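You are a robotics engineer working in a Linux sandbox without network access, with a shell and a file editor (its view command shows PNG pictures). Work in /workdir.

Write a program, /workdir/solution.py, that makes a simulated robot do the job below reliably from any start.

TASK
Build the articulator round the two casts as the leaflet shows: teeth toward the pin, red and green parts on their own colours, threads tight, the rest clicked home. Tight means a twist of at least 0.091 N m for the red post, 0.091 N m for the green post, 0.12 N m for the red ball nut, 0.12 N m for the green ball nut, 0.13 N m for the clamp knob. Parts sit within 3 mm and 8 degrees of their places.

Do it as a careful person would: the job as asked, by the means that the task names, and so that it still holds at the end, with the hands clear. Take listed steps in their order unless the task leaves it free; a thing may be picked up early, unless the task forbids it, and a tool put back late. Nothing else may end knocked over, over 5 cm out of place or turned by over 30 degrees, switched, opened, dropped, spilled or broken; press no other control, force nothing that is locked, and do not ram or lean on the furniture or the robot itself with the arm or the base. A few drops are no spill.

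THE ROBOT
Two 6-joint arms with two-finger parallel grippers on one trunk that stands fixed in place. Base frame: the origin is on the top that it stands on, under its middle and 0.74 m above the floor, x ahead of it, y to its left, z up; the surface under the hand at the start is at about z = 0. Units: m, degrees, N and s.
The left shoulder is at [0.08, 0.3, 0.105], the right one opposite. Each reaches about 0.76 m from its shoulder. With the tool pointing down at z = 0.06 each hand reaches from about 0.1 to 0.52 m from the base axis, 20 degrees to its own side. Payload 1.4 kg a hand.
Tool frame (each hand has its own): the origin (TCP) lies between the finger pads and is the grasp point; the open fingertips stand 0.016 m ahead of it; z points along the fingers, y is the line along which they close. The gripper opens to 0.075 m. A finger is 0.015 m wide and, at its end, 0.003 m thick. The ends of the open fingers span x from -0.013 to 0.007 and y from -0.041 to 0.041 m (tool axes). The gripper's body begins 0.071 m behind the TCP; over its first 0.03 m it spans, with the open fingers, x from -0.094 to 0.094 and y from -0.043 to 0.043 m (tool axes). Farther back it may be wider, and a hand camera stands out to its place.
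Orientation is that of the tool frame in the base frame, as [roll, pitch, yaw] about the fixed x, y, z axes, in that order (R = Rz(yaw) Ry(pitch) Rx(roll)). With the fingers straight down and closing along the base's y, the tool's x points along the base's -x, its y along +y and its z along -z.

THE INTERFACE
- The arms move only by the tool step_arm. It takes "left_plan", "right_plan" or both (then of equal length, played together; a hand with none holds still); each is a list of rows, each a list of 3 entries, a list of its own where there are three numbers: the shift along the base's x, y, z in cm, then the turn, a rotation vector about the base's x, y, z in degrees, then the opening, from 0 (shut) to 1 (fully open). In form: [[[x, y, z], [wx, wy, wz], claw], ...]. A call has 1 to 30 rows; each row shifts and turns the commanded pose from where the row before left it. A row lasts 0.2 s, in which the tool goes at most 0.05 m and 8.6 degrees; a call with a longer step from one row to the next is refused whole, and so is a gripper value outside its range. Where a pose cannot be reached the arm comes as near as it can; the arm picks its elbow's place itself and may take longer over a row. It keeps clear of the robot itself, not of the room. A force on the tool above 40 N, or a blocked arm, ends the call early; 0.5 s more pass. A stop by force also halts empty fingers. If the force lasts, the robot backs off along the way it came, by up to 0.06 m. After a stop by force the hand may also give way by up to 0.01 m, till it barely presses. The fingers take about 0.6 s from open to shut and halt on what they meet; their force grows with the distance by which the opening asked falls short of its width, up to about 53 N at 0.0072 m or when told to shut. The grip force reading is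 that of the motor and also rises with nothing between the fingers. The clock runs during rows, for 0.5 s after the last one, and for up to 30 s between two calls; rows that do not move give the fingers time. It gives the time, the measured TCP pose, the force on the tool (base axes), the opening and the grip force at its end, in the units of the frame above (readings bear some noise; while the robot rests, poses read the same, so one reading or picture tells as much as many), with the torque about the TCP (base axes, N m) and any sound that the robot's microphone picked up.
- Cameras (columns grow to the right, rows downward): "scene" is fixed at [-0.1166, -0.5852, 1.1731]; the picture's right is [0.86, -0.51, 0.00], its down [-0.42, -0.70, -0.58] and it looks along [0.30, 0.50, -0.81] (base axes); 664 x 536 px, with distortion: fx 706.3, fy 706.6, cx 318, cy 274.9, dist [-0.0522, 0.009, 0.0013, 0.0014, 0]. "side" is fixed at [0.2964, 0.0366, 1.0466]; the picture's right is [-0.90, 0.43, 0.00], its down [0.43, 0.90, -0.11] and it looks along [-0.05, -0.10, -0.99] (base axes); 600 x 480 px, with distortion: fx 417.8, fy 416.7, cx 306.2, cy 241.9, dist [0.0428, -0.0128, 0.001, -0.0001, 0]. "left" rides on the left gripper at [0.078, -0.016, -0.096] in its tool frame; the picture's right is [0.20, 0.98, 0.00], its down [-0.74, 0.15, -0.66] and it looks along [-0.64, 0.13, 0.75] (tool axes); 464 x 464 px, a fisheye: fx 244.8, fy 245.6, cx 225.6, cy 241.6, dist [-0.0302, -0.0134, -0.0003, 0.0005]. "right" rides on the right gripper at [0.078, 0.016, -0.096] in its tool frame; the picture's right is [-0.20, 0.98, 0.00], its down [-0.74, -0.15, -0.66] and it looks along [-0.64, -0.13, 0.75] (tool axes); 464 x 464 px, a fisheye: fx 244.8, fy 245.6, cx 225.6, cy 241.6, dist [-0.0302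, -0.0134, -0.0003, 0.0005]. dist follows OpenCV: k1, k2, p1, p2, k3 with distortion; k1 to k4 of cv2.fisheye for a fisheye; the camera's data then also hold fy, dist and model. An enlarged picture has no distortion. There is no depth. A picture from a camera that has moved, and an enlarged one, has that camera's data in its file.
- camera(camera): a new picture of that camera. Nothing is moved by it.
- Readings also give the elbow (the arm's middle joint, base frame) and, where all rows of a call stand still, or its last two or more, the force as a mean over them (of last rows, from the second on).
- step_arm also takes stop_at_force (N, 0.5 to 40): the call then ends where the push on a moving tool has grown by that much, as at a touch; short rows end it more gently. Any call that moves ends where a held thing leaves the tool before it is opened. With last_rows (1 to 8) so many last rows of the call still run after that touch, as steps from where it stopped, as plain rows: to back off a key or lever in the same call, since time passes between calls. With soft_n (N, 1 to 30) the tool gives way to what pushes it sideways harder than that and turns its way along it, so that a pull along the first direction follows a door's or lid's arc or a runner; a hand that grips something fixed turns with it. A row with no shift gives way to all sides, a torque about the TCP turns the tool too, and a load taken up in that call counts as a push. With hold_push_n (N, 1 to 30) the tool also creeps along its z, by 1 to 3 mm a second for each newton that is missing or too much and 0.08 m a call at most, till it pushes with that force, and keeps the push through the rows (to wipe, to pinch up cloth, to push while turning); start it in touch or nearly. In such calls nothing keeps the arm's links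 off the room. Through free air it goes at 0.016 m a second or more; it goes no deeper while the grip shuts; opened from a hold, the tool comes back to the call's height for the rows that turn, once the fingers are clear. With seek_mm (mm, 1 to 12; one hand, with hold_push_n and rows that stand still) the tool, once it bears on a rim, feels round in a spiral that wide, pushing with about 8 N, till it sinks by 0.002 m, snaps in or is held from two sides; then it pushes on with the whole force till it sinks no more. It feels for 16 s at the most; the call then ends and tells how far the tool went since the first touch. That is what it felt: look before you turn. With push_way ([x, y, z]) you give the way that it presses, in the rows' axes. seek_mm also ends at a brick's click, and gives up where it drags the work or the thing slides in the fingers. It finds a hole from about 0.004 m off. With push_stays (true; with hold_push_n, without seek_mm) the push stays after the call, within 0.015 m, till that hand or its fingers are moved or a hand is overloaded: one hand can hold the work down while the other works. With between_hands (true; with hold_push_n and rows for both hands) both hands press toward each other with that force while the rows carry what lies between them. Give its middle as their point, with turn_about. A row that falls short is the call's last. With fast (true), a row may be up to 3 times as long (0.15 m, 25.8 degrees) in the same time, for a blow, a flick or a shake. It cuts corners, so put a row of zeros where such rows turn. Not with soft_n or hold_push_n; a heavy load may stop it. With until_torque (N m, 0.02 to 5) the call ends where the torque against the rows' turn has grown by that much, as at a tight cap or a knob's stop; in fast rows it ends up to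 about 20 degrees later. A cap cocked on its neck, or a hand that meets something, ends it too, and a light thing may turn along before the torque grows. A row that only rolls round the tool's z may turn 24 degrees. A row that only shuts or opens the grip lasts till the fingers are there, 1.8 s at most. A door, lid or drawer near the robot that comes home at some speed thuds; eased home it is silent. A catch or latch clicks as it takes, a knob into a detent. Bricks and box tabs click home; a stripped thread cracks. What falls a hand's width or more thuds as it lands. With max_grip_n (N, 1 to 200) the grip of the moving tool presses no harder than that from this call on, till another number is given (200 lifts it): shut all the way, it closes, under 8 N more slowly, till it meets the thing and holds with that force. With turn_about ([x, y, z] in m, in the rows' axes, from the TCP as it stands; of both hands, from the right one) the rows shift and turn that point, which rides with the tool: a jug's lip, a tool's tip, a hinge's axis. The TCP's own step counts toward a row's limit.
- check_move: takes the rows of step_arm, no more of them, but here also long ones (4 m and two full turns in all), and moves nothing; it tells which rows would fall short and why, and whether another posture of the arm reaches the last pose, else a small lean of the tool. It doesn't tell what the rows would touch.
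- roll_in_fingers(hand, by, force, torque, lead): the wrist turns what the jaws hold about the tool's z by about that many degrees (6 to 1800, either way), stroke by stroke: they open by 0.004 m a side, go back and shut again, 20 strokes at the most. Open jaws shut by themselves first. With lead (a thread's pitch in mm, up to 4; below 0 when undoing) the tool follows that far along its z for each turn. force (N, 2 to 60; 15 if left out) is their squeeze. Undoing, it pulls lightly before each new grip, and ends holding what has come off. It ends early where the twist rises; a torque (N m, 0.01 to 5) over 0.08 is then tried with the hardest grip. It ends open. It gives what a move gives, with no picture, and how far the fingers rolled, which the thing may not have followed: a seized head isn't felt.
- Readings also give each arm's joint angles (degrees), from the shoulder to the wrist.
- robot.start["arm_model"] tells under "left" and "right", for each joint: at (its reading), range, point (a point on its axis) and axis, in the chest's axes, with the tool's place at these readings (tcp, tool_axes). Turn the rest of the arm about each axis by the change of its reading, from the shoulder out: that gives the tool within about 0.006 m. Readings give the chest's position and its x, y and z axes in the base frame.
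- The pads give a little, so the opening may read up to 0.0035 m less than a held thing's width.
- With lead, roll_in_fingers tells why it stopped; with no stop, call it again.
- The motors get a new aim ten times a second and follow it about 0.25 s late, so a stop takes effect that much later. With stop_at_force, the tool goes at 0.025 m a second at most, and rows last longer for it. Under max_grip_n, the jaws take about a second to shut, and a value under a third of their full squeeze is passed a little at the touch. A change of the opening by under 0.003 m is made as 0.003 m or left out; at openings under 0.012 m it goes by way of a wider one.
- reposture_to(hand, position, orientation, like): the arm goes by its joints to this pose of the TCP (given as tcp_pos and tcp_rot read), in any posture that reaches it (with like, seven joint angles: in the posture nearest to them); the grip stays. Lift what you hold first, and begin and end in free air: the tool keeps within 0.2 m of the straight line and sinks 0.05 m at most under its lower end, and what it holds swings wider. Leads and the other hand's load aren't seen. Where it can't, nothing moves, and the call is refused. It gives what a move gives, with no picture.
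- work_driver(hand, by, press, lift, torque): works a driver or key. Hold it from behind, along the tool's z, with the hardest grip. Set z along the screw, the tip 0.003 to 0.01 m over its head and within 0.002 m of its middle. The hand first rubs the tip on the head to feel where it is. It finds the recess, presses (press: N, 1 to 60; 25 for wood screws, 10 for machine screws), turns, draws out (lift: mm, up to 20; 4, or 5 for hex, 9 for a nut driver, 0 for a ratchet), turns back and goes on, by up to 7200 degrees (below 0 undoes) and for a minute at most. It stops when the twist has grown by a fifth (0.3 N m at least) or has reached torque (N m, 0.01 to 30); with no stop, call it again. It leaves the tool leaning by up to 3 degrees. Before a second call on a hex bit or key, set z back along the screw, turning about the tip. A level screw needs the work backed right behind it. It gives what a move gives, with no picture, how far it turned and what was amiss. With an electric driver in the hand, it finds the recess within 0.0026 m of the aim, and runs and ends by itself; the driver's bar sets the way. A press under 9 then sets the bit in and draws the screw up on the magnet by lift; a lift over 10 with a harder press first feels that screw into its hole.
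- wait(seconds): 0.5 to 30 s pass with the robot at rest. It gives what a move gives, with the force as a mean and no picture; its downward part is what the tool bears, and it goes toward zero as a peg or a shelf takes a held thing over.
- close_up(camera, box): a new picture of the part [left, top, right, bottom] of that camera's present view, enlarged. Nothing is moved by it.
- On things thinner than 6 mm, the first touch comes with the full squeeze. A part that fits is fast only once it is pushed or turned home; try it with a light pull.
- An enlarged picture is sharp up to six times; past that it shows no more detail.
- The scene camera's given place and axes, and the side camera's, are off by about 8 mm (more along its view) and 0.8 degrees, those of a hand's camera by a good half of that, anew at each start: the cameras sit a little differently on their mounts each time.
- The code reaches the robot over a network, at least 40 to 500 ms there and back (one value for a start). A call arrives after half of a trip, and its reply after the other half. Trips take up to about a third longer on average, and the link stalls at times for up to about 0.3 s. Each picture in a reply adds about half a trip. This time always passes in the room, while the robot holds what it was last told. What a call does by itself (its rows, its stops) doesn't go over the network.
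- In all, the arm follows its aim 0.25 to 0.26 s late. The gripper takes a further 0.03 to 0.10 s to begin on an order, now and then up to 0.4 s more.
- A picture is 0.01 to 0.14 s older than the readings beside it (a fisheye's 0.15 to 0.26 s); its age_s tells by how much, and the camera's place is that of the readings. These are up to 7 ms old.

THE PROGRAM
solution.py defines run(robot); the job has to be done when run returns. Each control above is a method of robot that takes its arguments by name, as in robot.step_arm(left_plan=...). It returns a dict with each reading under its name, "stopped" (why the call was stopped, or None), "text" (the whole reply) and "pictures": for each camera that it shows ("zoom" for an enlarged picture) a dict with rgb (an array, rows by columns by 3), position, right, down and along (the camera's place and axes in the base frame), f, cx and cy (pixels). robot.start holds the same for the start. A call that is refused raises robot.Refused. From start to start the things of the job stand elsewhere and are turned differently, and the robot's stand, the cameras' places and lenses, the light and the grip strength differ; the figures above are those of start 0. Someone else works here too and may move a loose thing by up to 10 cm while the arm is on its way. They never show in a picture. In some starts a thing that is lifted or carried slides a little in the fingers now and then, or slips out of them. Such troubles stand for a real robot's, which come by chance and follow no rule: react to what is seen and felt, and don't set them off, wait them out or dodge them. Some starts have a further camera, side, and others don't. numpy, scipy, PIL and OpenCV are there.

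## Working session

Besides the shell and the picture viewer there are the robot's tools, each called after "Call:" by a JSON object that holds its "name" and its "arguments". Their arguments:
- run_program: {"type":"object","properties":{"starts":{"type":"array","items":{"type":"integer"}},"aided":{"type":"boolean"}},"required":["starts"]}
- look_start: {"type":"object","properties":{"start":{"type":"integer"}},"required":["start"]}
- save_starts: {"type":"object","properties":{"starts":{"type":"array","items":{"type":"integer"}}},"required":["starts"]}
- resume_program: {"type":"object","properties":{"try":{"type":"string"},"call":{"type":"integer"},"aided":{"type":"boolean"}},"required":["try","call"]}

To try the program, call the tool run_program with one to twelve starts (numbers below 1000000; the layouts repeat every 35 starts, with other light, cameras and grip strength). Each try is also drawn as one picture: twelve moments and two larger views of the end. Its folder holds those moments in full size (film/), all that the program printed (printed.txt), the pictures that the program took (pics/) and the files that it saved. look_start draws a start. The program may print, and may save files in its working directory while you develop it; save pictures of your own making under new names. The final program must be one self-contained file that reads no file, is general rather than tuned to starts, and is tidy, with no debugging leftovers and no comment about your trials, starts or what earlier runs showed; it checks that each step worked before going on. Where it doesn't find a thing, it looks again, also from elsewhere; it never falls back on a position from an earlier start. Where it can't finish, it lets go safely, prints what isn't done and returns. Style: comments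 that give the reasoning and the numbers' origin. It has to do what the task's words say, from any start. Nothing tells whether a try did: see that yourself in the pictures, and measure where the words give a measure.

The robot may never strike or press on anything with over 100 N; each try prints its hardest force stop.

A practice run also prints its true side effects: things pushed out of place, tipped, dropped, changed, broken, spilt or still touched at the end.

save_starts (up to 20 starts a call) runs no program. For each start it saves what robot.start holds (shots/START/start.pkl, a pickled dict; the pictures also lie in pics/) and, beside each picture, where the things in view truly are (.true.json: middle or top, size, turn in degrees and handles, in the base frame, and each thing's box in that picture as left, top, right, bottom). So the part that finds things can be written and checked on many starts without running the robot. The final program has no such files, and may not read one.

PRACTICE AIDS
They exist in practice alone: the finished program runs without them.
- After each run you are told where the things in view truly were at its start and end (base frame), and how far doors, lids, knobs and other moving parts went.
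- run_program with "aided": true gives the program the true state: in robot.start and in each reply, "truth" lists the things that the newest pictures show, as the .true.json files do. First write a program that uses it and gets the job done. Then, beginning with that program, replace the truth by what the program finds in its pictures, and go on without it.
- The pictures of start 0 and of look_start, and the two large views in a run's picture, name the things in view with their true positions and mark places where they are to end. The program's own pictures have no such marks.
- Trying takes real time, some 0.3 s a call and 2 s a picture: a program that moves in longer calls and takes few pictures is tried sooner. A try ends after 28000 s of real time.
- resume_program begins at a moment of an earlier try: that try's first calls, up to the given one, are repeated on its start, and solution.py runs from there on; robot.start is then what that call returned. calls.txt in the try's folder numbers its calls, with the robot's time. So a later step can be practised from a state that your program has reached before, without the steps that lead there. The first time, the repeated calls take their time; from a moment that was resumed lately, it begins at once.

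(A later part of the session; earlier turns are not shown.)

```bash
cd /workdir && wc -l src/*.py dev/*.py && ls runs | tail -5 && cat dev/build.py && cat solution.py
```

```text
    20 src/00_head.py
    71 src/10_geom.py
    85 src/20_kin.py
    66 src/22_hand.py
   155 src/30_shape.py
   156 src/32_parts.py
   171 src/36_belief.py
    95 src/38_kit.py
   299 src/40_view.py
    52 src/44_camera.py
   159 src/50_arm.py
   119 src/60_find.py
    84 src/62_room.py
   185 src/64_bench.py
   192 src/66_plan.py
   252 src/70_hands.py
    69 src/80_job.py
     4 dev/build.py
    23 dev/cal1.py
    29 dev/cal3.py
    24 dev/cam.py
    21 dev/conv.py
  2230 dev/core.py
    24 dev/d1.py
    45 dev/d2.py
    53 dev/d3.py
    28 dev/dbg.py
    34 dev/ds.py
    55 dev/exp.py
    20 dev/fg1.py
    18 dev/fr1.py
   117 dev/har.py
    18 dev/kinfit.py
    11 dev/lay.py
     6 dev/lay1.py
    21 dev/leaf.py
    11 dev/mont.py
    16 dev/odd.py
    21 dev/orth.py
     4 dev/ov.py
    36 dev/p1.py
     7 dev/sf1.py
    20 dev/sf2.py
    39 dev/sf3.py
    17 dev/sf4.py
    12 dev/sf5.py
    16 dev/sf6.py
    56 dev/shapefit.py
    83 dev/simple.py
    12 dev/sv.py
    16 dev/tru.py
    14 dev/v1.py
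  5391 total
017_start31
017_start6
017_start8
018_start0
018_start20
import glob,sys
txt=''.join(open(f).read() for f in sorted(glob.glob('/workdir/src/*.py')))
open('/workdir/dev/core.py','w').write(txt.rstrip('\n')+'\n')
if len(sys.argv)>1 and sys.argv[1]=='final': open('/workdir/solution.py','w').write(txt.rstrip('\n')+'\n')
import sys; sys.path.insert(0,'/workdir/dev')
from har import *
def run(robot):
    run_parts(begin(robot))
```

```bash
cd /workdir && cat src/00_head.py src/10_geom.py src/20_kin.py src/22_hand.py
```

```text
"""Builds the dental articulator of the leaflet with two soft arms."""
import itertools
import math
from collections import namedtuple

import cv2
import numpy as np
from scipy import ndimage
from scipy.spatial import ConvexHull
from scipy.spatial.distance import cdist
from scipy.spatial.transform import Rotation

MM = 0.001
DEG = math.pi / 180
X, Y, Z = np.eye(3)


class Setback(Exception):
    """A step did not work out, and is to be tried again from a new look."""


# ======================================================================================
# Poses. A pose is a 4 x 4 matrix; lengths are metres and angles radians.
# ======================================================================================

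def unit(v):
    v = np.asarray(v, float)
    return v / np.maximum(np.linalg.norm(v, axis=-1, keepdims=True), 1e-12)


def rot(vector):
    """Rotation matrix of a rotation vector, or a stack of them."""
    vector = np.array(vector, float)
    if vector.ndim == 1:
        return cv2.Rodrigues(vector)[0]
    return Rotation.from_rotvec(vector.reshape(-1, 3)).as_matrix().reshape(vector.shape + (3,))


def rotvec(matrix):
    return Rotation.from_matrix(matrix[:3, :3]).as_rotvec()


def pose(place=(0, 0, 0), rotation=np.eye(3)):
    T = np.zeros(np.broadcast_shapes(np.shape(place)[:-1], np.shape(rotation)[:-2]) + (4, 4))
    T[..., :3, :3], T[..., :3, 3], T[..., 3, 3] = rotation, place, 1
    return T


def inv(T):
    return pose(-T[:3, :3].T @ T[:3, 3], T[:3, :3].T)


def apply(T, points):
    """The points as placed by T; a stack of poses gives a stack of point lists."""
    return np.asarray(points, float) @ np.swapaxes(T[..., :3, :3], -1, -2) + (
        T[:3, 3] if T.ndim == 2 else T[..., None, :3, 3])


def shifted(T, shift):
    return pose(T[..., :3, 3] + shift, T[..., :3, :3])


def nudged(T, step):
    """T shifted by step[:3] and turned about its own origin by step[3:], both in outer axes."""
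    return pose(T[:3, 3] + step[:3], rot(step[3:]) @ T[:3, :3])


def difference(A, B):
    """The step that nudges B onto A."""
    return np.r_[A[:3, 3] - B[:3, 3], rotvec(A[:3, :3] @ B[:3, :3].T)]


def angle_between(a, b):
    return math.atan2(np.linalg.norm(np.cross(a, b)), np.dot(a, b))


def swing(a, b):
    """The smallest rotation that takes direction a to direction b."""
    axis = np.cross(a, b)
    if np.linalg.norm(axis) < 1e-9:
        axis = np.cross(a, X if abs(a[0]) < 0.9 else Y)
    return rot(unit(axis) * angle_between(a, b))


def yaw_of(T):
    return math.atan2(T[1, 0], T[0, 0])


def wrapped(angle):
    return (angle + math.pi) % (2 * math.pi) - math.pi


# ======================================================================================
# Arm geometry, worked out from the joint axes in robot.start["arm_model"]. The left arm is the
# mirror image of the right one, so its joints 1, 5 and 6 are counted the other way round here.
# ======================================================================================

SIDES = ("left", "right")
ARM_BASE = {"left": np.array([0.06, 0.3, 0.105]), "right": np.array([0.06, -0.3, 0.105])}
SHOULDER_OUT, UPPER_ARM, FOREARM, WRIST = 0.02, 0.264, 0.25224, 0.074
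FOREARM_KINK = 13.76 * DEG
TCP_FROM_WRIST = np.array([0.044, 0.0, 0.1663])        # the fingers stand beside the roll axis
JOINT_LOW = np.array([-148, -88, 2, -88, -88, -118]) * DEG
JOINT_HIGH = np.array([148, 118, 175, 88, 88, 118]) * DEG
TOOL_DOWN = np.diag([-1.0, 1.0, -1.0])


def link_frames(side, q):
    """Poses of the upper arm, forearm, wrist link, wrist centre and tool, also for a stack of q."""
    q1, q2, q3, q4, q5, q6 = np.moveaxis(q, -1, 0)[..., None]
    turn = rot(Z * q1)
    place = ARM_BASE[side] + SHOULDER_OUT * turn[..., 0]
    frames = []
    for lean, length in ((q2, UPPER_ARM), (q2 + q3 - FOREARM_KINK, FOREARM), (q2 + q3 + q4, WRIST)):
        axes = turn @ rot(Y * lean)
        frames.append(pose(place, axes))
        place = place + axes[..., 2] * length
    axes = axes @ rot(X * q5)
    frames.append(pose(place, axes))
    axes = axes @ rot(Z * q6)
    return frames + [pose(place + axes @ TCP_FROM_WRIST, axes)]


def forward(side, q):
    return link_frames(side, q)[-1]


def jacobian(side, q):
    """Shift and turn of the TCP for a turn of each joint."""
    upper, fore, wrist, centre, tool = link_frames(side, q)
    points = np.array([ARM_BASE[side]] + [T[:3, 3] for T in (upper, fore, wrist, centre, centre)])
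    axes = np.array([Z, upper[:3, 1], upper[:3, 1], upper[:3, 1], centre[:3, 0], centre[:3, 2]])
    return np.vstack([np.cross(axes, tool[:3, 3] - points).T, axes.T])


def inverse(side, T):
    """Joint angles (elbow up) for one tool pose or a stack of them; NaN beyond the arm's length."""
    R = T[..., :3, :3]
    w = T[..., :3, 3] - R @ TCP_FROM_WRIST - ARM_BASE[side]
    q1 = np.arctan2(w[..., 1], w[..., 0])
    c, s = np.cos(q1)[..., None], np.sin(q1)[..., None]
    out, across = c * R[..., 0, :] + s * R[..., 1, :], c * R[..., 1, :] - s * R[..., 0, :]
    lean = np.arctan2(out[..., 2], R[..., 2, 2]) % (2 * math.pi)
    r = np.hypot(w[..., 0], w[..., 1]) - SHOULDER_OUT - WRIST * np.sin(lean)
    h = w[..., 2] - WRIST * np.cos(lean)
    with np.errstate(invalid="ignore"):
        bend = np.arccos((r * r + h * h - UPPER_ARM ** 2 - FOREARM ** 2) / (2 * UPPER_ARM * FOREARM))
    q2 = np.arctan2(r, h) - np.arctan2(FOREARM * np.sin(bend), UPPER_ARM + FOREARM * np.cos(bend))
    q3 = bend + FOREARM_KINK
    return np.stack([q1, q2, q3, lean - q2 - q3, -np.arcsin(np.clip(across[..., 2], -1, 1)),
                     np.arctan2(across[..., 0], across[..., 1])], -1)


def joint_room(q):
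    """How far the tightest joint is from its end; negative for a pose out of reach."""
    return np.nan_to_num(np.minimum(q - JOINT_LOW, JOINT_HIGH - q).min(-1), nan=-1.0)


def inverse_leaning(side, T):
    """As inverse(), but the tool leans outward where the wrist cannot bend so far, as happens high up."""
    for _ in range(5):
        q = inverse(side, T)
        excess = np.nan_to_num(np.maximum(q[..., 3:4] - 82 * DEG, 0), nan=10 * DEG)
        axis = np.cross(unit((T[..., :3, 3] - ARM_BASE[side]) * (1, 1, 0)), Z)
        T = pose(T[..., :3, 3], rot(axis * 0.7 * excess) @ T[..., :3, :3])
    return inverse(side, T)


def weight_torques(q):
    """What the arm's weight adds to the torques of joints 2 to 4 (N m) over that in the middle of the
    bench. The masses (1.4, 1.0 and 1.45 kg) are guesses from the links' sizes; only ratios matter."""
    upper, fore, hand = np.sin([q[1], q[1] + q[2] - FOREARM_KINK, q[1] + q[2] + q[3]])
    fourth = 1.45 * 0.09 * hand
    third = fourth + (0.13 + 1.45 * FOREARM) * fore
    return 9.81 * np.array([third + (1.4 * 0.13 + 2.45 * UPPER_ARM) * upper, third, fourth]) - (7.0, 4.7, 0.0)



# The robot's bulk, as spheres (x, y, z, radius), measured in the fixed cameras' pictures. The big ones
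# have a few millimetres to spare, since a degree of error moves them more than it does the fingertips.

# Sections of a finger in mm: tool z, its inner and outer face from the gripping plane, and its heel in x.
FINGER_SECTIONS = np.array([(16, 0, 2.75, -4.5), (2.5, 0, 5.15, -16.8), (-11.3, 0.85, 7.65, -29.3),
                            (-39, 2.5, 19.2, -54.6), (-53, 3.4, 25, -95)])
FINGER_FRONT = 6.5
TIP = np.array([0.001, 0.0, 0.016])                     # the middle between the fingertips, in tool axes


def blade_spheres():
    spheres = []
    for z in (14.6, 12, 8.5, 4, -2, -9, -17, -26, -36, -47):
        inner, outer, heel = (np.interp(-z, -FINGER_SECTIONS[:, 0], FINGER_SECTIONS[:, k]) for k in (1, 2, 3))
        radius = (outer - inner) / 2
        spheres += [(x, inner + radius, z, radius) for x in np.linspace(heel + radius, FINGER_FRONT - radius, 4)]
    return np.array(spheres + [(x, 14, -60, 14) for x in (-83, -63, -43, -23, -3)]) * MM


BLADE_SPHERES = blade_spheres()
PALM_SPHERES = np.array([(x, y, -78, 16) for x in (-83, -63, -43, -23, -3) for y in (-34, -11, 11, 34)]
                        + [(-44, 0, z, 34) for z in (-105, -130, -166)]) * MM


def placed(T, spheres):
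    centres = apply(T, spheres[..., :3])
    return np.concatenate([centres, np.broadcast_to(spheres[..., 3:], centres.shape[:-1] + (1,))], -1)


def gap_between(spheres, others):
    """The least gap from each of a stack of sphere lists to one other list."""
    flat = spheres.reshape(-1, 4)
    gaps = (cdist(flat[:, :3], others[:, :3]) - others[:, 3]).min(1) - flat[:, 3]
    return gaps.reshape(spheres.shape[:-1]).min(-1)


def finger_spheres(opening):
    """Both blades in tool axes, for one opening or a stack of them."""
    blade = BLADE_SPHERES + np.multiply.outer(opening, (0, 0.5, 0, 0))[..., None, :]
    return np.concatenate([blade, blade * (1, -1, 1, 1)], -2)


def hand_spheres(side):
    """The palm and the camera in tool axes."""
    way = 1 if side == "right" else -1
    camera = np.array([(85, 16 * way, -105, 23)] + [(x, x / 6 * way, x * 0.3 - 131, 11) for x in (0, 20, 40, 60)]) * MM
    return np.vstack([PALM_SPHERES, camera])


LINK_SPHERES = [np.linspace((0, 0, 0, 0.04), (0, 0, UPPER_ARM, 0.047), 7),
                np.linspace((-0.058, 0, 0.014, 0.045), (0, 0, FOREARM, 0.04), 7),
                np.array([(0, 0, 0.037, 0.04), (-0.03, 0, WRIST, 0.042), (-0.058, 0, WRIST, 0.042)])]


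def link_spheres(side, q):
    """Upper arm, forearm and wrist link, with the motor that stands out from it, in base axes."""
    return np.concatenate([placed(T, spheres) for T, spheres in zip(link_frames(side, q), LINK_SPHERES)], -2)


# The mast between the arms, and the arms' feet with their plates.
STAND_SPHERES = np.array([(-0.33 * z, 0, z, 0.05 if z < 0.1 else 0.03) for z in np.arange(0.02, 0.9, 0.03)]
                         + [(0.06, y, z, 0.05) for y in (-0.3, 0.3) for z in (0.02, 0.06, 0.1)])
PLATE_SPHERES = np.array([(x, y + d, 0, 0.022) for x in (0.035, 0.06, 0.085) for y in (-0.3, 0.3)
                          for d in np.linspace(-0.085, 0.085, 7)])
```

```bash
cd /workdir && cat src/30_shape.py src/32_parts.py src/38_kit.py
```

```text
# ======================================================================================
# Shapes: edges to look for in pictures, and convex pieces that hide things and collide.
# ======================================================================================

# Colour classes. NONE stands for whatever lies behind a part, ANY for a surface of no fixed look.
NONE, ANY, BLUE, RED, GREEN, ORANGE, YELLOW, WOOD, BLACK, WHITE, STEEL = range(11)
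# Hue, its half width (degrees) and the least saturation of the painted classes, from close-ups.
PAINTS = {BLUE: (213, 24, 0.17), RED: (358, 16, 0.30), GREEN: (138, 32, 0.25),
          ORANGE: (19, 11, 0.33), YELLOW: (46, 12, 0.28), WOOD: (30, 14, 0.17)}
EDGE_STEP = 1.0                                         # mm between two samples of an edge


def mirrored(half):
    """A whole outline, anticlockwise, from its right half listed front to back."""
    return list(half) + [(-x, y) for x, y in reversed(half)]


def octagon(half_x, half_y, cut):
    return mirrored([(half_x - cut, -half_y), (half_x, cut - half_y), (half_x, half_y - cut),
                     (half_x - cut, half_y)])


def circle(radius, count):
    angles = np.arange(count) * 2 * math.pi / count
    return radius * np.c_[np.cos(angles), np.sin(angles)]


def at_height(outline, z):
    return np.c_[np.asarray(outline, float), np.full(len(outline), z)]


class Shape:
    """Built in millimetres by the methods below, then turned to metres by finish()."""

    def __init__(self):
        self.points, self.tangents = [], []
        self.cones, self.balls = [], []                 # their outlines depend on the viewpoint
        self.corners, self.colours = [], []             # one entry for each convex piece

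    def piece(self, corners, colour):
        self.corners.append(np.asarray(corners, float))
        self.colours.append(colour)

    def edge(self, a, b):
        length = np.linalg.norm(b - a)
        count = max(1, round(length / EDGE_STEP))
        self.points.append(a + np.outer((np.arange(count) + 0.5) / count, b - a))
        self.tangents.append(np.tile((b - a) / length, (count, 1)))

    def loop(self, corners):
        for a, b in zip(corners, np.roll(corners, -1, 0)):
            self.edge(a, b)

    def ring(self, radius, z, at=(0, 0)):
        around = circle(1, max(12, round(2 * math.pi * radius / EDGE_STEP)))
        self.points.append(at_height(around * radius + at, z))
        self.tangents.append(at_height(around[:, ::-1] * (-1, 1), 0))

    def slab(self, outline, low, high, colour, convex=None, top=None):
        """An upright prism. convex lists corner numbers that cut a hollow outline into convex
        pieces; top is the outline of the upper face where the walls lean."""
        under, over = at_height(outline, low), at_height(outline if top is None else top, high)
        self.loop(under)
        self.loop(over)
        for a, b in zip(under, over):
            self.edge(a, b)
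        for numbers in convex or [list(range(len(outline)))]:
            self.piece(np.r_[under[numbers], over[numbers]], colour)

    def lathe(self, profile, colour, at=(0, 0)):
        """A convex solid of revolution through the (radius, z) points of profile."""
        for radius, z in profile:
            self.ring(radius, z, at)
        self.cones += [(*at, *a, *b) for a, b in zip(profile, profile[1:])]
        sides = 20 if max(radius for radius, _ in profile) > 5 else 10
        self.piece(np.vstack([at_height(circle(radius, sides) + at, z) for radius, z in profile]), colour)

    def peg(self, radius, low, high, at=(0, 0), colour=STEEL, chamfer=1.0):
        self.lathe([(radius, low), (radius, high - chamfer), (radius - chamfer, high)], colour, at)

    def ball(self, radius, z, colour):
        self.balls.append((0, 0, z, radius))
        self.piece(np.vstack([at_height(circle(radius * math.cos(a), 12), z + radius * math.sin(a))
                              for a in np.radians([-75, -45, -15, 15, 45, 75])]), colour)

    def spot(self, radius, z, at=(0, 0), colour=ANY):
        """A painted disc or the mouth of a hole in a level face."""
        self.ring(radius, z, at)
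        self.piece(np.vstack([at_height(circle(radius, 12) + at, z + d) for d in (-0.05, 0.05)]), colour)

    def finish(self):
        self.points = np.vstack(self.points) * MM
        self.tangents = np.vstack(self.tangents)
        self.cones = np.reshape(self.cones, (-1, 6)) * MM
        self.balls = np.reshape(self.balls, (-1, 4)) * MM
        self.corners = [corners * MM for corners in self.corners]
        self.colours = np.array(self.colours)
        planes = []
        for corners in self.corners:
            faces = ConvexHull(corners).equations
            planes.append(faces[np.unique(faces.round(5) + 0.0, axis=0, return_index=True)[1]])
        self.planes = np.vstack(planes).astype(np.float32)
        self.first_plane = np.cumsum([0] + [len(p) for p in planes[:-1]])
        everything = np.vstack(self.corners)
        self.hull = everything[ConvexHull(everything).vertices]
        self.low, self.high = everything.min(0), everything.max(0)
        self.middle = (self.low + self.high) / 2
        self.radius = np.linalg.norm(self.hull - self.middle, axis=1).max()
        edges = self.outline(X)[0]
        edges = edges[np.unique((edges / (8 * MM)).round(), axis=0, return_index=True)[1]]
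        self.spheres = np.c_[edges, np.full(len(edges), 2 * MM)]   # stand for it while it is carried
        return self

    def middle_of(self, colour):
        corners = np.vstack([corners for corners, own in zip(self.corners, self.colours) if own == colour])
        return (corners.min(0) + corners.max(0)) / 2

    def outline(self, eye):
        """Points and directions of all edges, with the limbs of round pieces as seen from eye."""
        points, tangents = [self.points], [self.tangents]
        for x, y, r0, z0, r1, z1 in self.cones:
            slope = (r1 - r0) / (z1 - z0)
            cosine = (r0 + slope * (eye[2] - z0)) / max(math.hypot(eye[0] - x, eye[1] - y), 1e-9)
            count = round(abs(z1 - z0) / (EDGE_STEP * MM))
            if abs(cosine) < 1 and count > 1:
                for sign in (-1, 1):
                    angle = math.atan2(eye[1] - y, eye[0] - x) + sign * math.acos(cosine)
                    c, s = math.cos(angle), math.sin(angle)
                    a, b = np.array([[x + r0 * c, y + r0 * s, z0], [x + r1 * c, y + r1 * s, z1]])
                    points.append(a + np.outer((np.arange(count) + 0.5) / count, b - a))
                    tangents.append(np.tile(unit(b - a), (count, 1)))
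        for *centre, radius in self.balls:
            sight = eye - centre
            sine = radius / np.linalg.norm(sight)
            axes, around = swing(Z, unit(sight)), circle(1, 36)
            points.append(centre + radius * at_height(around * math.sqrt(1 - sine ** 2), sine) @ axes.T)
            tangents.append(at_height(around[:, ::-1] * (-1, 1), 0) @ axes.T)
        return np.vstack(points), np.vstack(tangents)

    def cast(self, eye, rays):
        """For each ray eye + t * ray, the t at which it first meets the shape (or inf), and the piece."""
        closing = self.planes[:, :3] @ rays.T.astype(np.float32)
        closing[closing == 0] = 1e-12
        t = -(self.planes[:, :3] @ eye + self.planes[:, 3]).astype(np.float32)[:, None] / closing
        enter = np.maximum.reduceat(np.where(closing < 0, t, -np.inf), self.first_plane)
        leave = np.minimum.reduceat(np.where(closing > 0, t, np.inf), self.first_plane)
        enter[(enter >= leave) | (enter < 0)] = np.inf
        return enter.min(0), enter.argmin(0)

    def distance(self, points):
        """Signed distance of points from the shape; it errs on the near side beyond corners."""
        heights = self.planes[:, :3] @ points.T.astype(np.float32) + self.planes[:, 3:]
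        return np.maximum.reduceat(heights, self.first_plane).min(0)


# The parts, measured in enlarged pictures by fitting these very shapes to their edges. Each has z up as
# it sits in the articulator, its origin in its lowest face, x toward green and y toward the hinge.

T_SHAPE = [[0, 1, 2, 7, 8, 9], [2, 3, 4, 5, 6, 7]]      # the two convex pieces of a frame's outline
CAST_OUTLINE = mirrored([(10, -27), (23.3, -17.3), (29.7, -3.3), (29.7, 21), (23.2, 27)])


def lower_frame():
    s = Shape()
    s.slab(mirrored([(16, -80), (36, -30), (36, 28), (64, 40), (64, 70)]), 3.4, 15.5, BLUE, convex=T_SHAPE)
    for x, colour in ((-1, RED), (1, GREEN)):
        s.spot(11.5, 15.5, (50 * x, 56), colour)
        s.peg(3, 15.5, 27, (50 * x, 56))
        s.peg(2.5, 15.5, 23, (21 * x, 0))
    s.peg(4, 15.5, 21.7, (0, -64), chamfer=1.5)
    return s.finish()


def post(colour):
    s = Shape()
    s.lathe([(8, 0), (8, 61.4), (7.4, 62)], colour)
    s.peg(3, 62, 79)
    s.spot(3.3, 0)
    return s.finish()


def cross_bar():
    s = Shape()
    s.slab(octagon(62, 9.9, 4.9), 0, 7.8, STEEL)
    for x in (-50, 50):
        s.spot(3.5, 7.8, (x, 0))
    return s.finish()


def ball_nut(colour):
    s = Shape()
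    s.lathe([(8.85, 0), (8.85, 11), (7.7, 12)], colour)
    s.ball(6, 18.2, STEEL)
    s.spot(3.1, 0)
    return s.finish()


def black_plate():
    s = Shape()
    s.slab(octagon(29, 25, 8), 0, 7.9, BLACK)
    s.slab(octagon(10, 14, 2.8), 7.9, 13, BLACK, top=octagon(8.8, 12.8, 2.8))
    for x in (-21, 21):
        s.spot(3.1, 7.9, (x, 0))
    return s.finish()


def pin_table():
    s = Shape()
    s.lathe([(14, 1.8), (14, 9.3), (13.4, 9.9)], WHITE)
    s.piece(np.vstack([at_height(circle(11, 12), z) for z in (0, 1.8)]), ANY)
    s.spot(4.5, 0)
    return s.finish()


def horseshoe(s, colour, foot, shoulder, crown):
    """Gum and teeth. Only the foot of the gum is a crisp edge."""
    gum = ([(0, -25), (13.5, -21.5), (23, -11), (28.7, 5), (28.7, 23)],
           [(0, -5.5), (3, -5.5), (6, -5.5), (13, 7), (17, 24.5)])
    teeth = ([(0, -20), (11, -17), (19, -8), (24, 4), (25, 16)], [(0, -16), (8, -13), (14, -6), (18, 5), (19, 17)])
    for side in (-1, 1):
        for k in range(4):
            s.piece(np.vstack([at_height(np.multiply(line[k:k + 2], (side, 1)), z)
                               for lines, z in ((gum, foot), (gum, shoulder), (teeth, crown)) for line in lines]), colour)
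    return at_height(mirrored(gum[0] + gum[1][::-1])[:-1], foot)


def lower_cast():
    s = Shape()
    s.slab(CAST_OUTLINE, 0, 10.5, WHITE)
    s.loop(np.delete(horseshoe(s, YELLOW, 10.5, 19, 32.5), 9, 0))
    return s.finish()


def upper_cast():
    s = Shape()
    s.slab(CAST_OUTLINE, 22.8, 36.7, WHITE)
    s.slab(octagon(9.8, 14.2, 2.5), 36.7, 42, WHITE, top=octagon(8.8, 13.1, 2.5))
    horseshoe(s, BLUE, 22.8, 13, 0)
    return s.finish()


def orange_plate():
    s = Shape()
    s.slab(octagon(29, 25, 7.9), 0, 7.9, ORANGE)
    s.peg(3, 7.9, 30)
    s.peg(2.5, 7.9, 15, (0, -17))
    return s.finish()


def upper_frame():
    s = Shape()
    s.slab(mirrored([(11, -75), (20, -26), (20, 28), (64, 42), (64, 70)]), 0, 12.9, BLUE, convex=T_SHAPE)
    for x in (-50, 50):
        s.peg(4, 12.9, 18.8, (x, 56), chamfer=1.5)
    s.peg(2.5, 12.9, 19.8, (0, 46))
    for radius, y in ((3.5, 0), (3, -17), (4.4, -64)):
        s.spot(radius, 12.9, (0, y))
    return s.finish()


def guide_pin():
    s = Shape()
    s.lathe([(1, 0), (3, 4), (3, 89.2)], STEEL)
    s.lathe([(6.9, 89.2), (6.9, 103)], YELLOW)
    return s.finish()


def clamp_knob():
    s = Shape()
    s.lathe([(12.8, 0.8), (12.8, 12.3), (11.5, 14)], BLACK)
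    s.spot(3.1, 0)
    return s.finish()


def support_pin():
    s = Shape()
    s.lathe([(6, 0), (6, 32)], STEEL)
    s.lathe([(6.5, 32), (6.5, 37.2), (3.9, 40.2)], BLACK)
    s.spot(3.3, 0)
    return s.finish()


def joint_cap():
    s = Shape()
    s.lathe([(11, 0), (11, 8.2), (8.5, 10.8)], YELLOW)
    s.spot(4.6, 0)
    return s.finish()


def rack():
    """The loose board that the posts and the guide pin stand in; the red post is at its origin."""
    s = Shape()
    s.slab(np.add(octagon(101.8, 44, 4), (84.3, -24.4)), 0, 10, WOOD)
    s.slab(np.add(octagon(11, 11, 3), (168, 0)), 10, 40.5, WOOD)
    s.lathe([(2.2, 10), (2.2, 18)], WOOD, (126, 0))
    return s.finish()


def finger(way):
    """In tool axes, with its gripping face at y = 0 and its back toward way times y."""
    s = Shape()
    sections = [np.array([[FINGER_FRONT, inner, z], [FINGER_FRONT, outer, z], [heel, outer, z], [heel, inner, z]])
                * (1, way, 1) for z, inner, outer, heel in FINGER_SECTIONS]
    s.loop(sections[0])
    for a, b in zip(sections, sections[1:]):
        s.piece(np.r_[a, b], BLACK)
        for k in (0, 1) if b is sections[-1] else (0, 1, 3):
            s.edge(a[k], b[k])
    return s.finish()



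# ======================================================================================
# The kit: where each part belongs, how it may lie about, and where it can be held.
# ======================================================================================

ROUND = 24                                              # a round part is tried in so many spins


def leaning(degrees):
    """Which way is up, in the axes of a part that has fallen over by an angle about its x."""
    return rot(X * degrees * DEG) @ Z


Grips = namedtuple("Grips", "pose width price")


def grips_at(sites, is_round):
    """The tool poses, in a part's axes, that hold it at the sites: from every side round the line of
    closing and to several depths. Deep holds at the first site are the cheapest."""
    grips = []
    for number, (point, line, width, (least, most)) in enumerate(sites):
        for angle, flip in itertools.product(np.arange(-180, 180, 7.5), (0,) if is_round else (0, 180)):
            axes = swing(Y, line) @ rot(Y * angle * DEG) @ TOOL_DOWN @ rot(Z * flip * DEG)
            for depth in np.linspace(least, most, 1 + min(5, round((most - least) / 1.3))):
                grips.append((pose(np.multiply(point, MM) + axes @ (Z * depth * MM - TIP), axes), width * MM,
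                              0.3 * number + math.exp((least - depth) / 3)))
    return Grips(*map(np.array, zip(*grips))) if grips else None


class Part(Body):
    """Lengths are given in millimetres.

    seat: its place in the lower frame, and the part that carries it.
    spins: how many turns about z leave it the same.
    rests: which way may be up when it lies about, the usual ways first; rare ones follow after None.
    grips: the point between the pads, the line of closing, the width, and the range of how far the
        fingertips may pass that point.
    travel: how far it goes down from first meeting a peg to its seat; thread: how much of that is screwed.
    """

    def __init__(self, name, shape, colour, seat, on=None, spins=1, rests=(0,), grips=(), travel=0, thread=0,
                 layings=()):
        super().__init__(shape, None)
        self.name, self.colour, self.on, self.spins = name, colour, on, spins
        self.seat, self.stages, self.thread = pose(np.multiply(seat, MM)), np.ravel(travel) * MM, thread * MM
        self.travel = self.stages[0]
        self.usual = list(rests).index(None) if None in rests else len(rests)
        self.rests = [leaning(rest) if np.isscalar(rest) else rest for rest in rests if rest is not None]
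        self.layings = [(self.rests[0], 0.0)] + [(leaning(angle), 1.0) for angle in layings]
        self.grips = grips_at(grips, spins == ROUND)
        self.small = shape.radius < 0.025 or spins == ROUND   # such a one often lies on top of another
        self.score, self.home = 0.0, False

    def resting(self, up, yaws):
        """Its poses with that way up and its middle over the origin, one for each of the yaws."""
        rotation = swing(up, Z) if up[2] > -0.999 else rot(X * math.pi)
        place = -rotation @ self.shape.middle
        place[2] = -(self.shape.hull @ up).min()
        return pose(rotation=rot(np.outer(yaws, Z))) @ pose(place, rotation)


def kit():
    """The parts in the order of the leaflet."""
    disc = (0, 38, None, 180, 90, 142)
    frame = Part("lower frame", lower_frame(), BLUE, (0, 0, 0))
    posts = [Part(name + " post", post(colour), colour, (x, 56, 16), frame, ROUND, (0, None, 90),
                  [((0, 0, 50), Y, 16, (4, 17))], travel=11, thread=4, layings=(90,))
             for name, colour, x in (("red", RED, -50), ("green", GREEN, 50))]
    bar = Part("cross bar", cross_bar(), STEEL, (0, 56, 78), frame, 2, (0, None, 90),
               [((x, 0, 3.9), Y, 19.8, (0, 3)) for x in (0, -25, 25)], travel=17)
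    nuts = [Part(name + " ball nut", ball_nut(colour), colour, (x, 56, 86), on, ROUND, (90, 108, 0),
                 [((0, 0, 6.5), Y, 17.7, (1.5, 8))], travel=9, thread=4, layings=(0,))
            for name, colour, x, on in (("red", RED, -50, posts[0]), ("green", GREEN, 50, posts[1]))]
    plate_grips = [((0, 0, 4), X, 58, (0, 12)), ((0, 0, 4), Y, 50, (0, 12))]
    black = Part("black plate", black_plate(), BLACK, (0, 0, 16), frame, 2, (0, None, 180, 90), plate_grips, travel=7)
    table = Part("pin table", pin_table(), WHITE, (0, -64, 16), frame, ROUND, disc,
                 [((0, 0, 5.5), Y, 28, (1.5, 8))], travel=6, layings=(90, 97))
    lower = Part("lower cast", lower_cast(), YELLOW, (0, 0, 24), black, 1, (0, None, 180, -90),
                 [((0, 5, 5.2), X, 59.4, (1.5, 12)), ((0, 0, 5.2), Y, 54, (1.5, 12))], travel=5)
    upper = Part("upper cast", upper_cast(), WHITE, (0, 0, 56.5), lower, 1, (0, None, 180, -90),
                 [((0, 5, 30), X, 59.4, (3, 12)), ((0, 0, 30), Y, 54, (3, 12))], travel=5)
    orange = Part("orange plate", orange_plate(), ORANGE, (0, 0, 93.5), upper, 1, (0, None, 139, -139, 90),
                  plate_grips, travel=5)
    top = Part("upper frame", upper_frame(), BLUE, (0, 0, 101.5), orange, 1, (0, None, 180, -90),
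               [((0, 15, 6.5), X, 40, (1.5, 12))], travel=(22, 9))
    pin = Part("guide pin", guide_pin(), YELLOW, (0, -64, 26), top, ROUND, (0, None, -87),
               [((0, 0, 96), Y, 13.8, (3, 8))], travel=(89, 60, 30))
    knob = Part("clamp knob", clamp_knob(), BLACK, (0, 0, 114.5), orange, ROUND, disc,
                [((0, 0, 6.5), Y, 25.6, (1.5, 8))], travel=9, thread=4, layings=(90, 97))
    support = Part("support pin", support_pin(), BLACK, (0, 46, 114.5), top, ROUND, (90, None, 0),
                   [((0, 0, 22), Y, 12, (1.5, 12))], travel=7)
    caps = [Part("joint cap", joint_cap(), YELLOW, (x, 56, 114.5), top, ROUND, (0, 38, 180, None, 90, 142),
                 [((0, 0, 4.5), Y, 22, (0, 8))], travel=6, layings=(90, 97)) for x in (-50, 50)]
    return [frame, *posts, bar, *nuts, black, table, lower, upper, orange, top, pin, knob, support, *caps]
```

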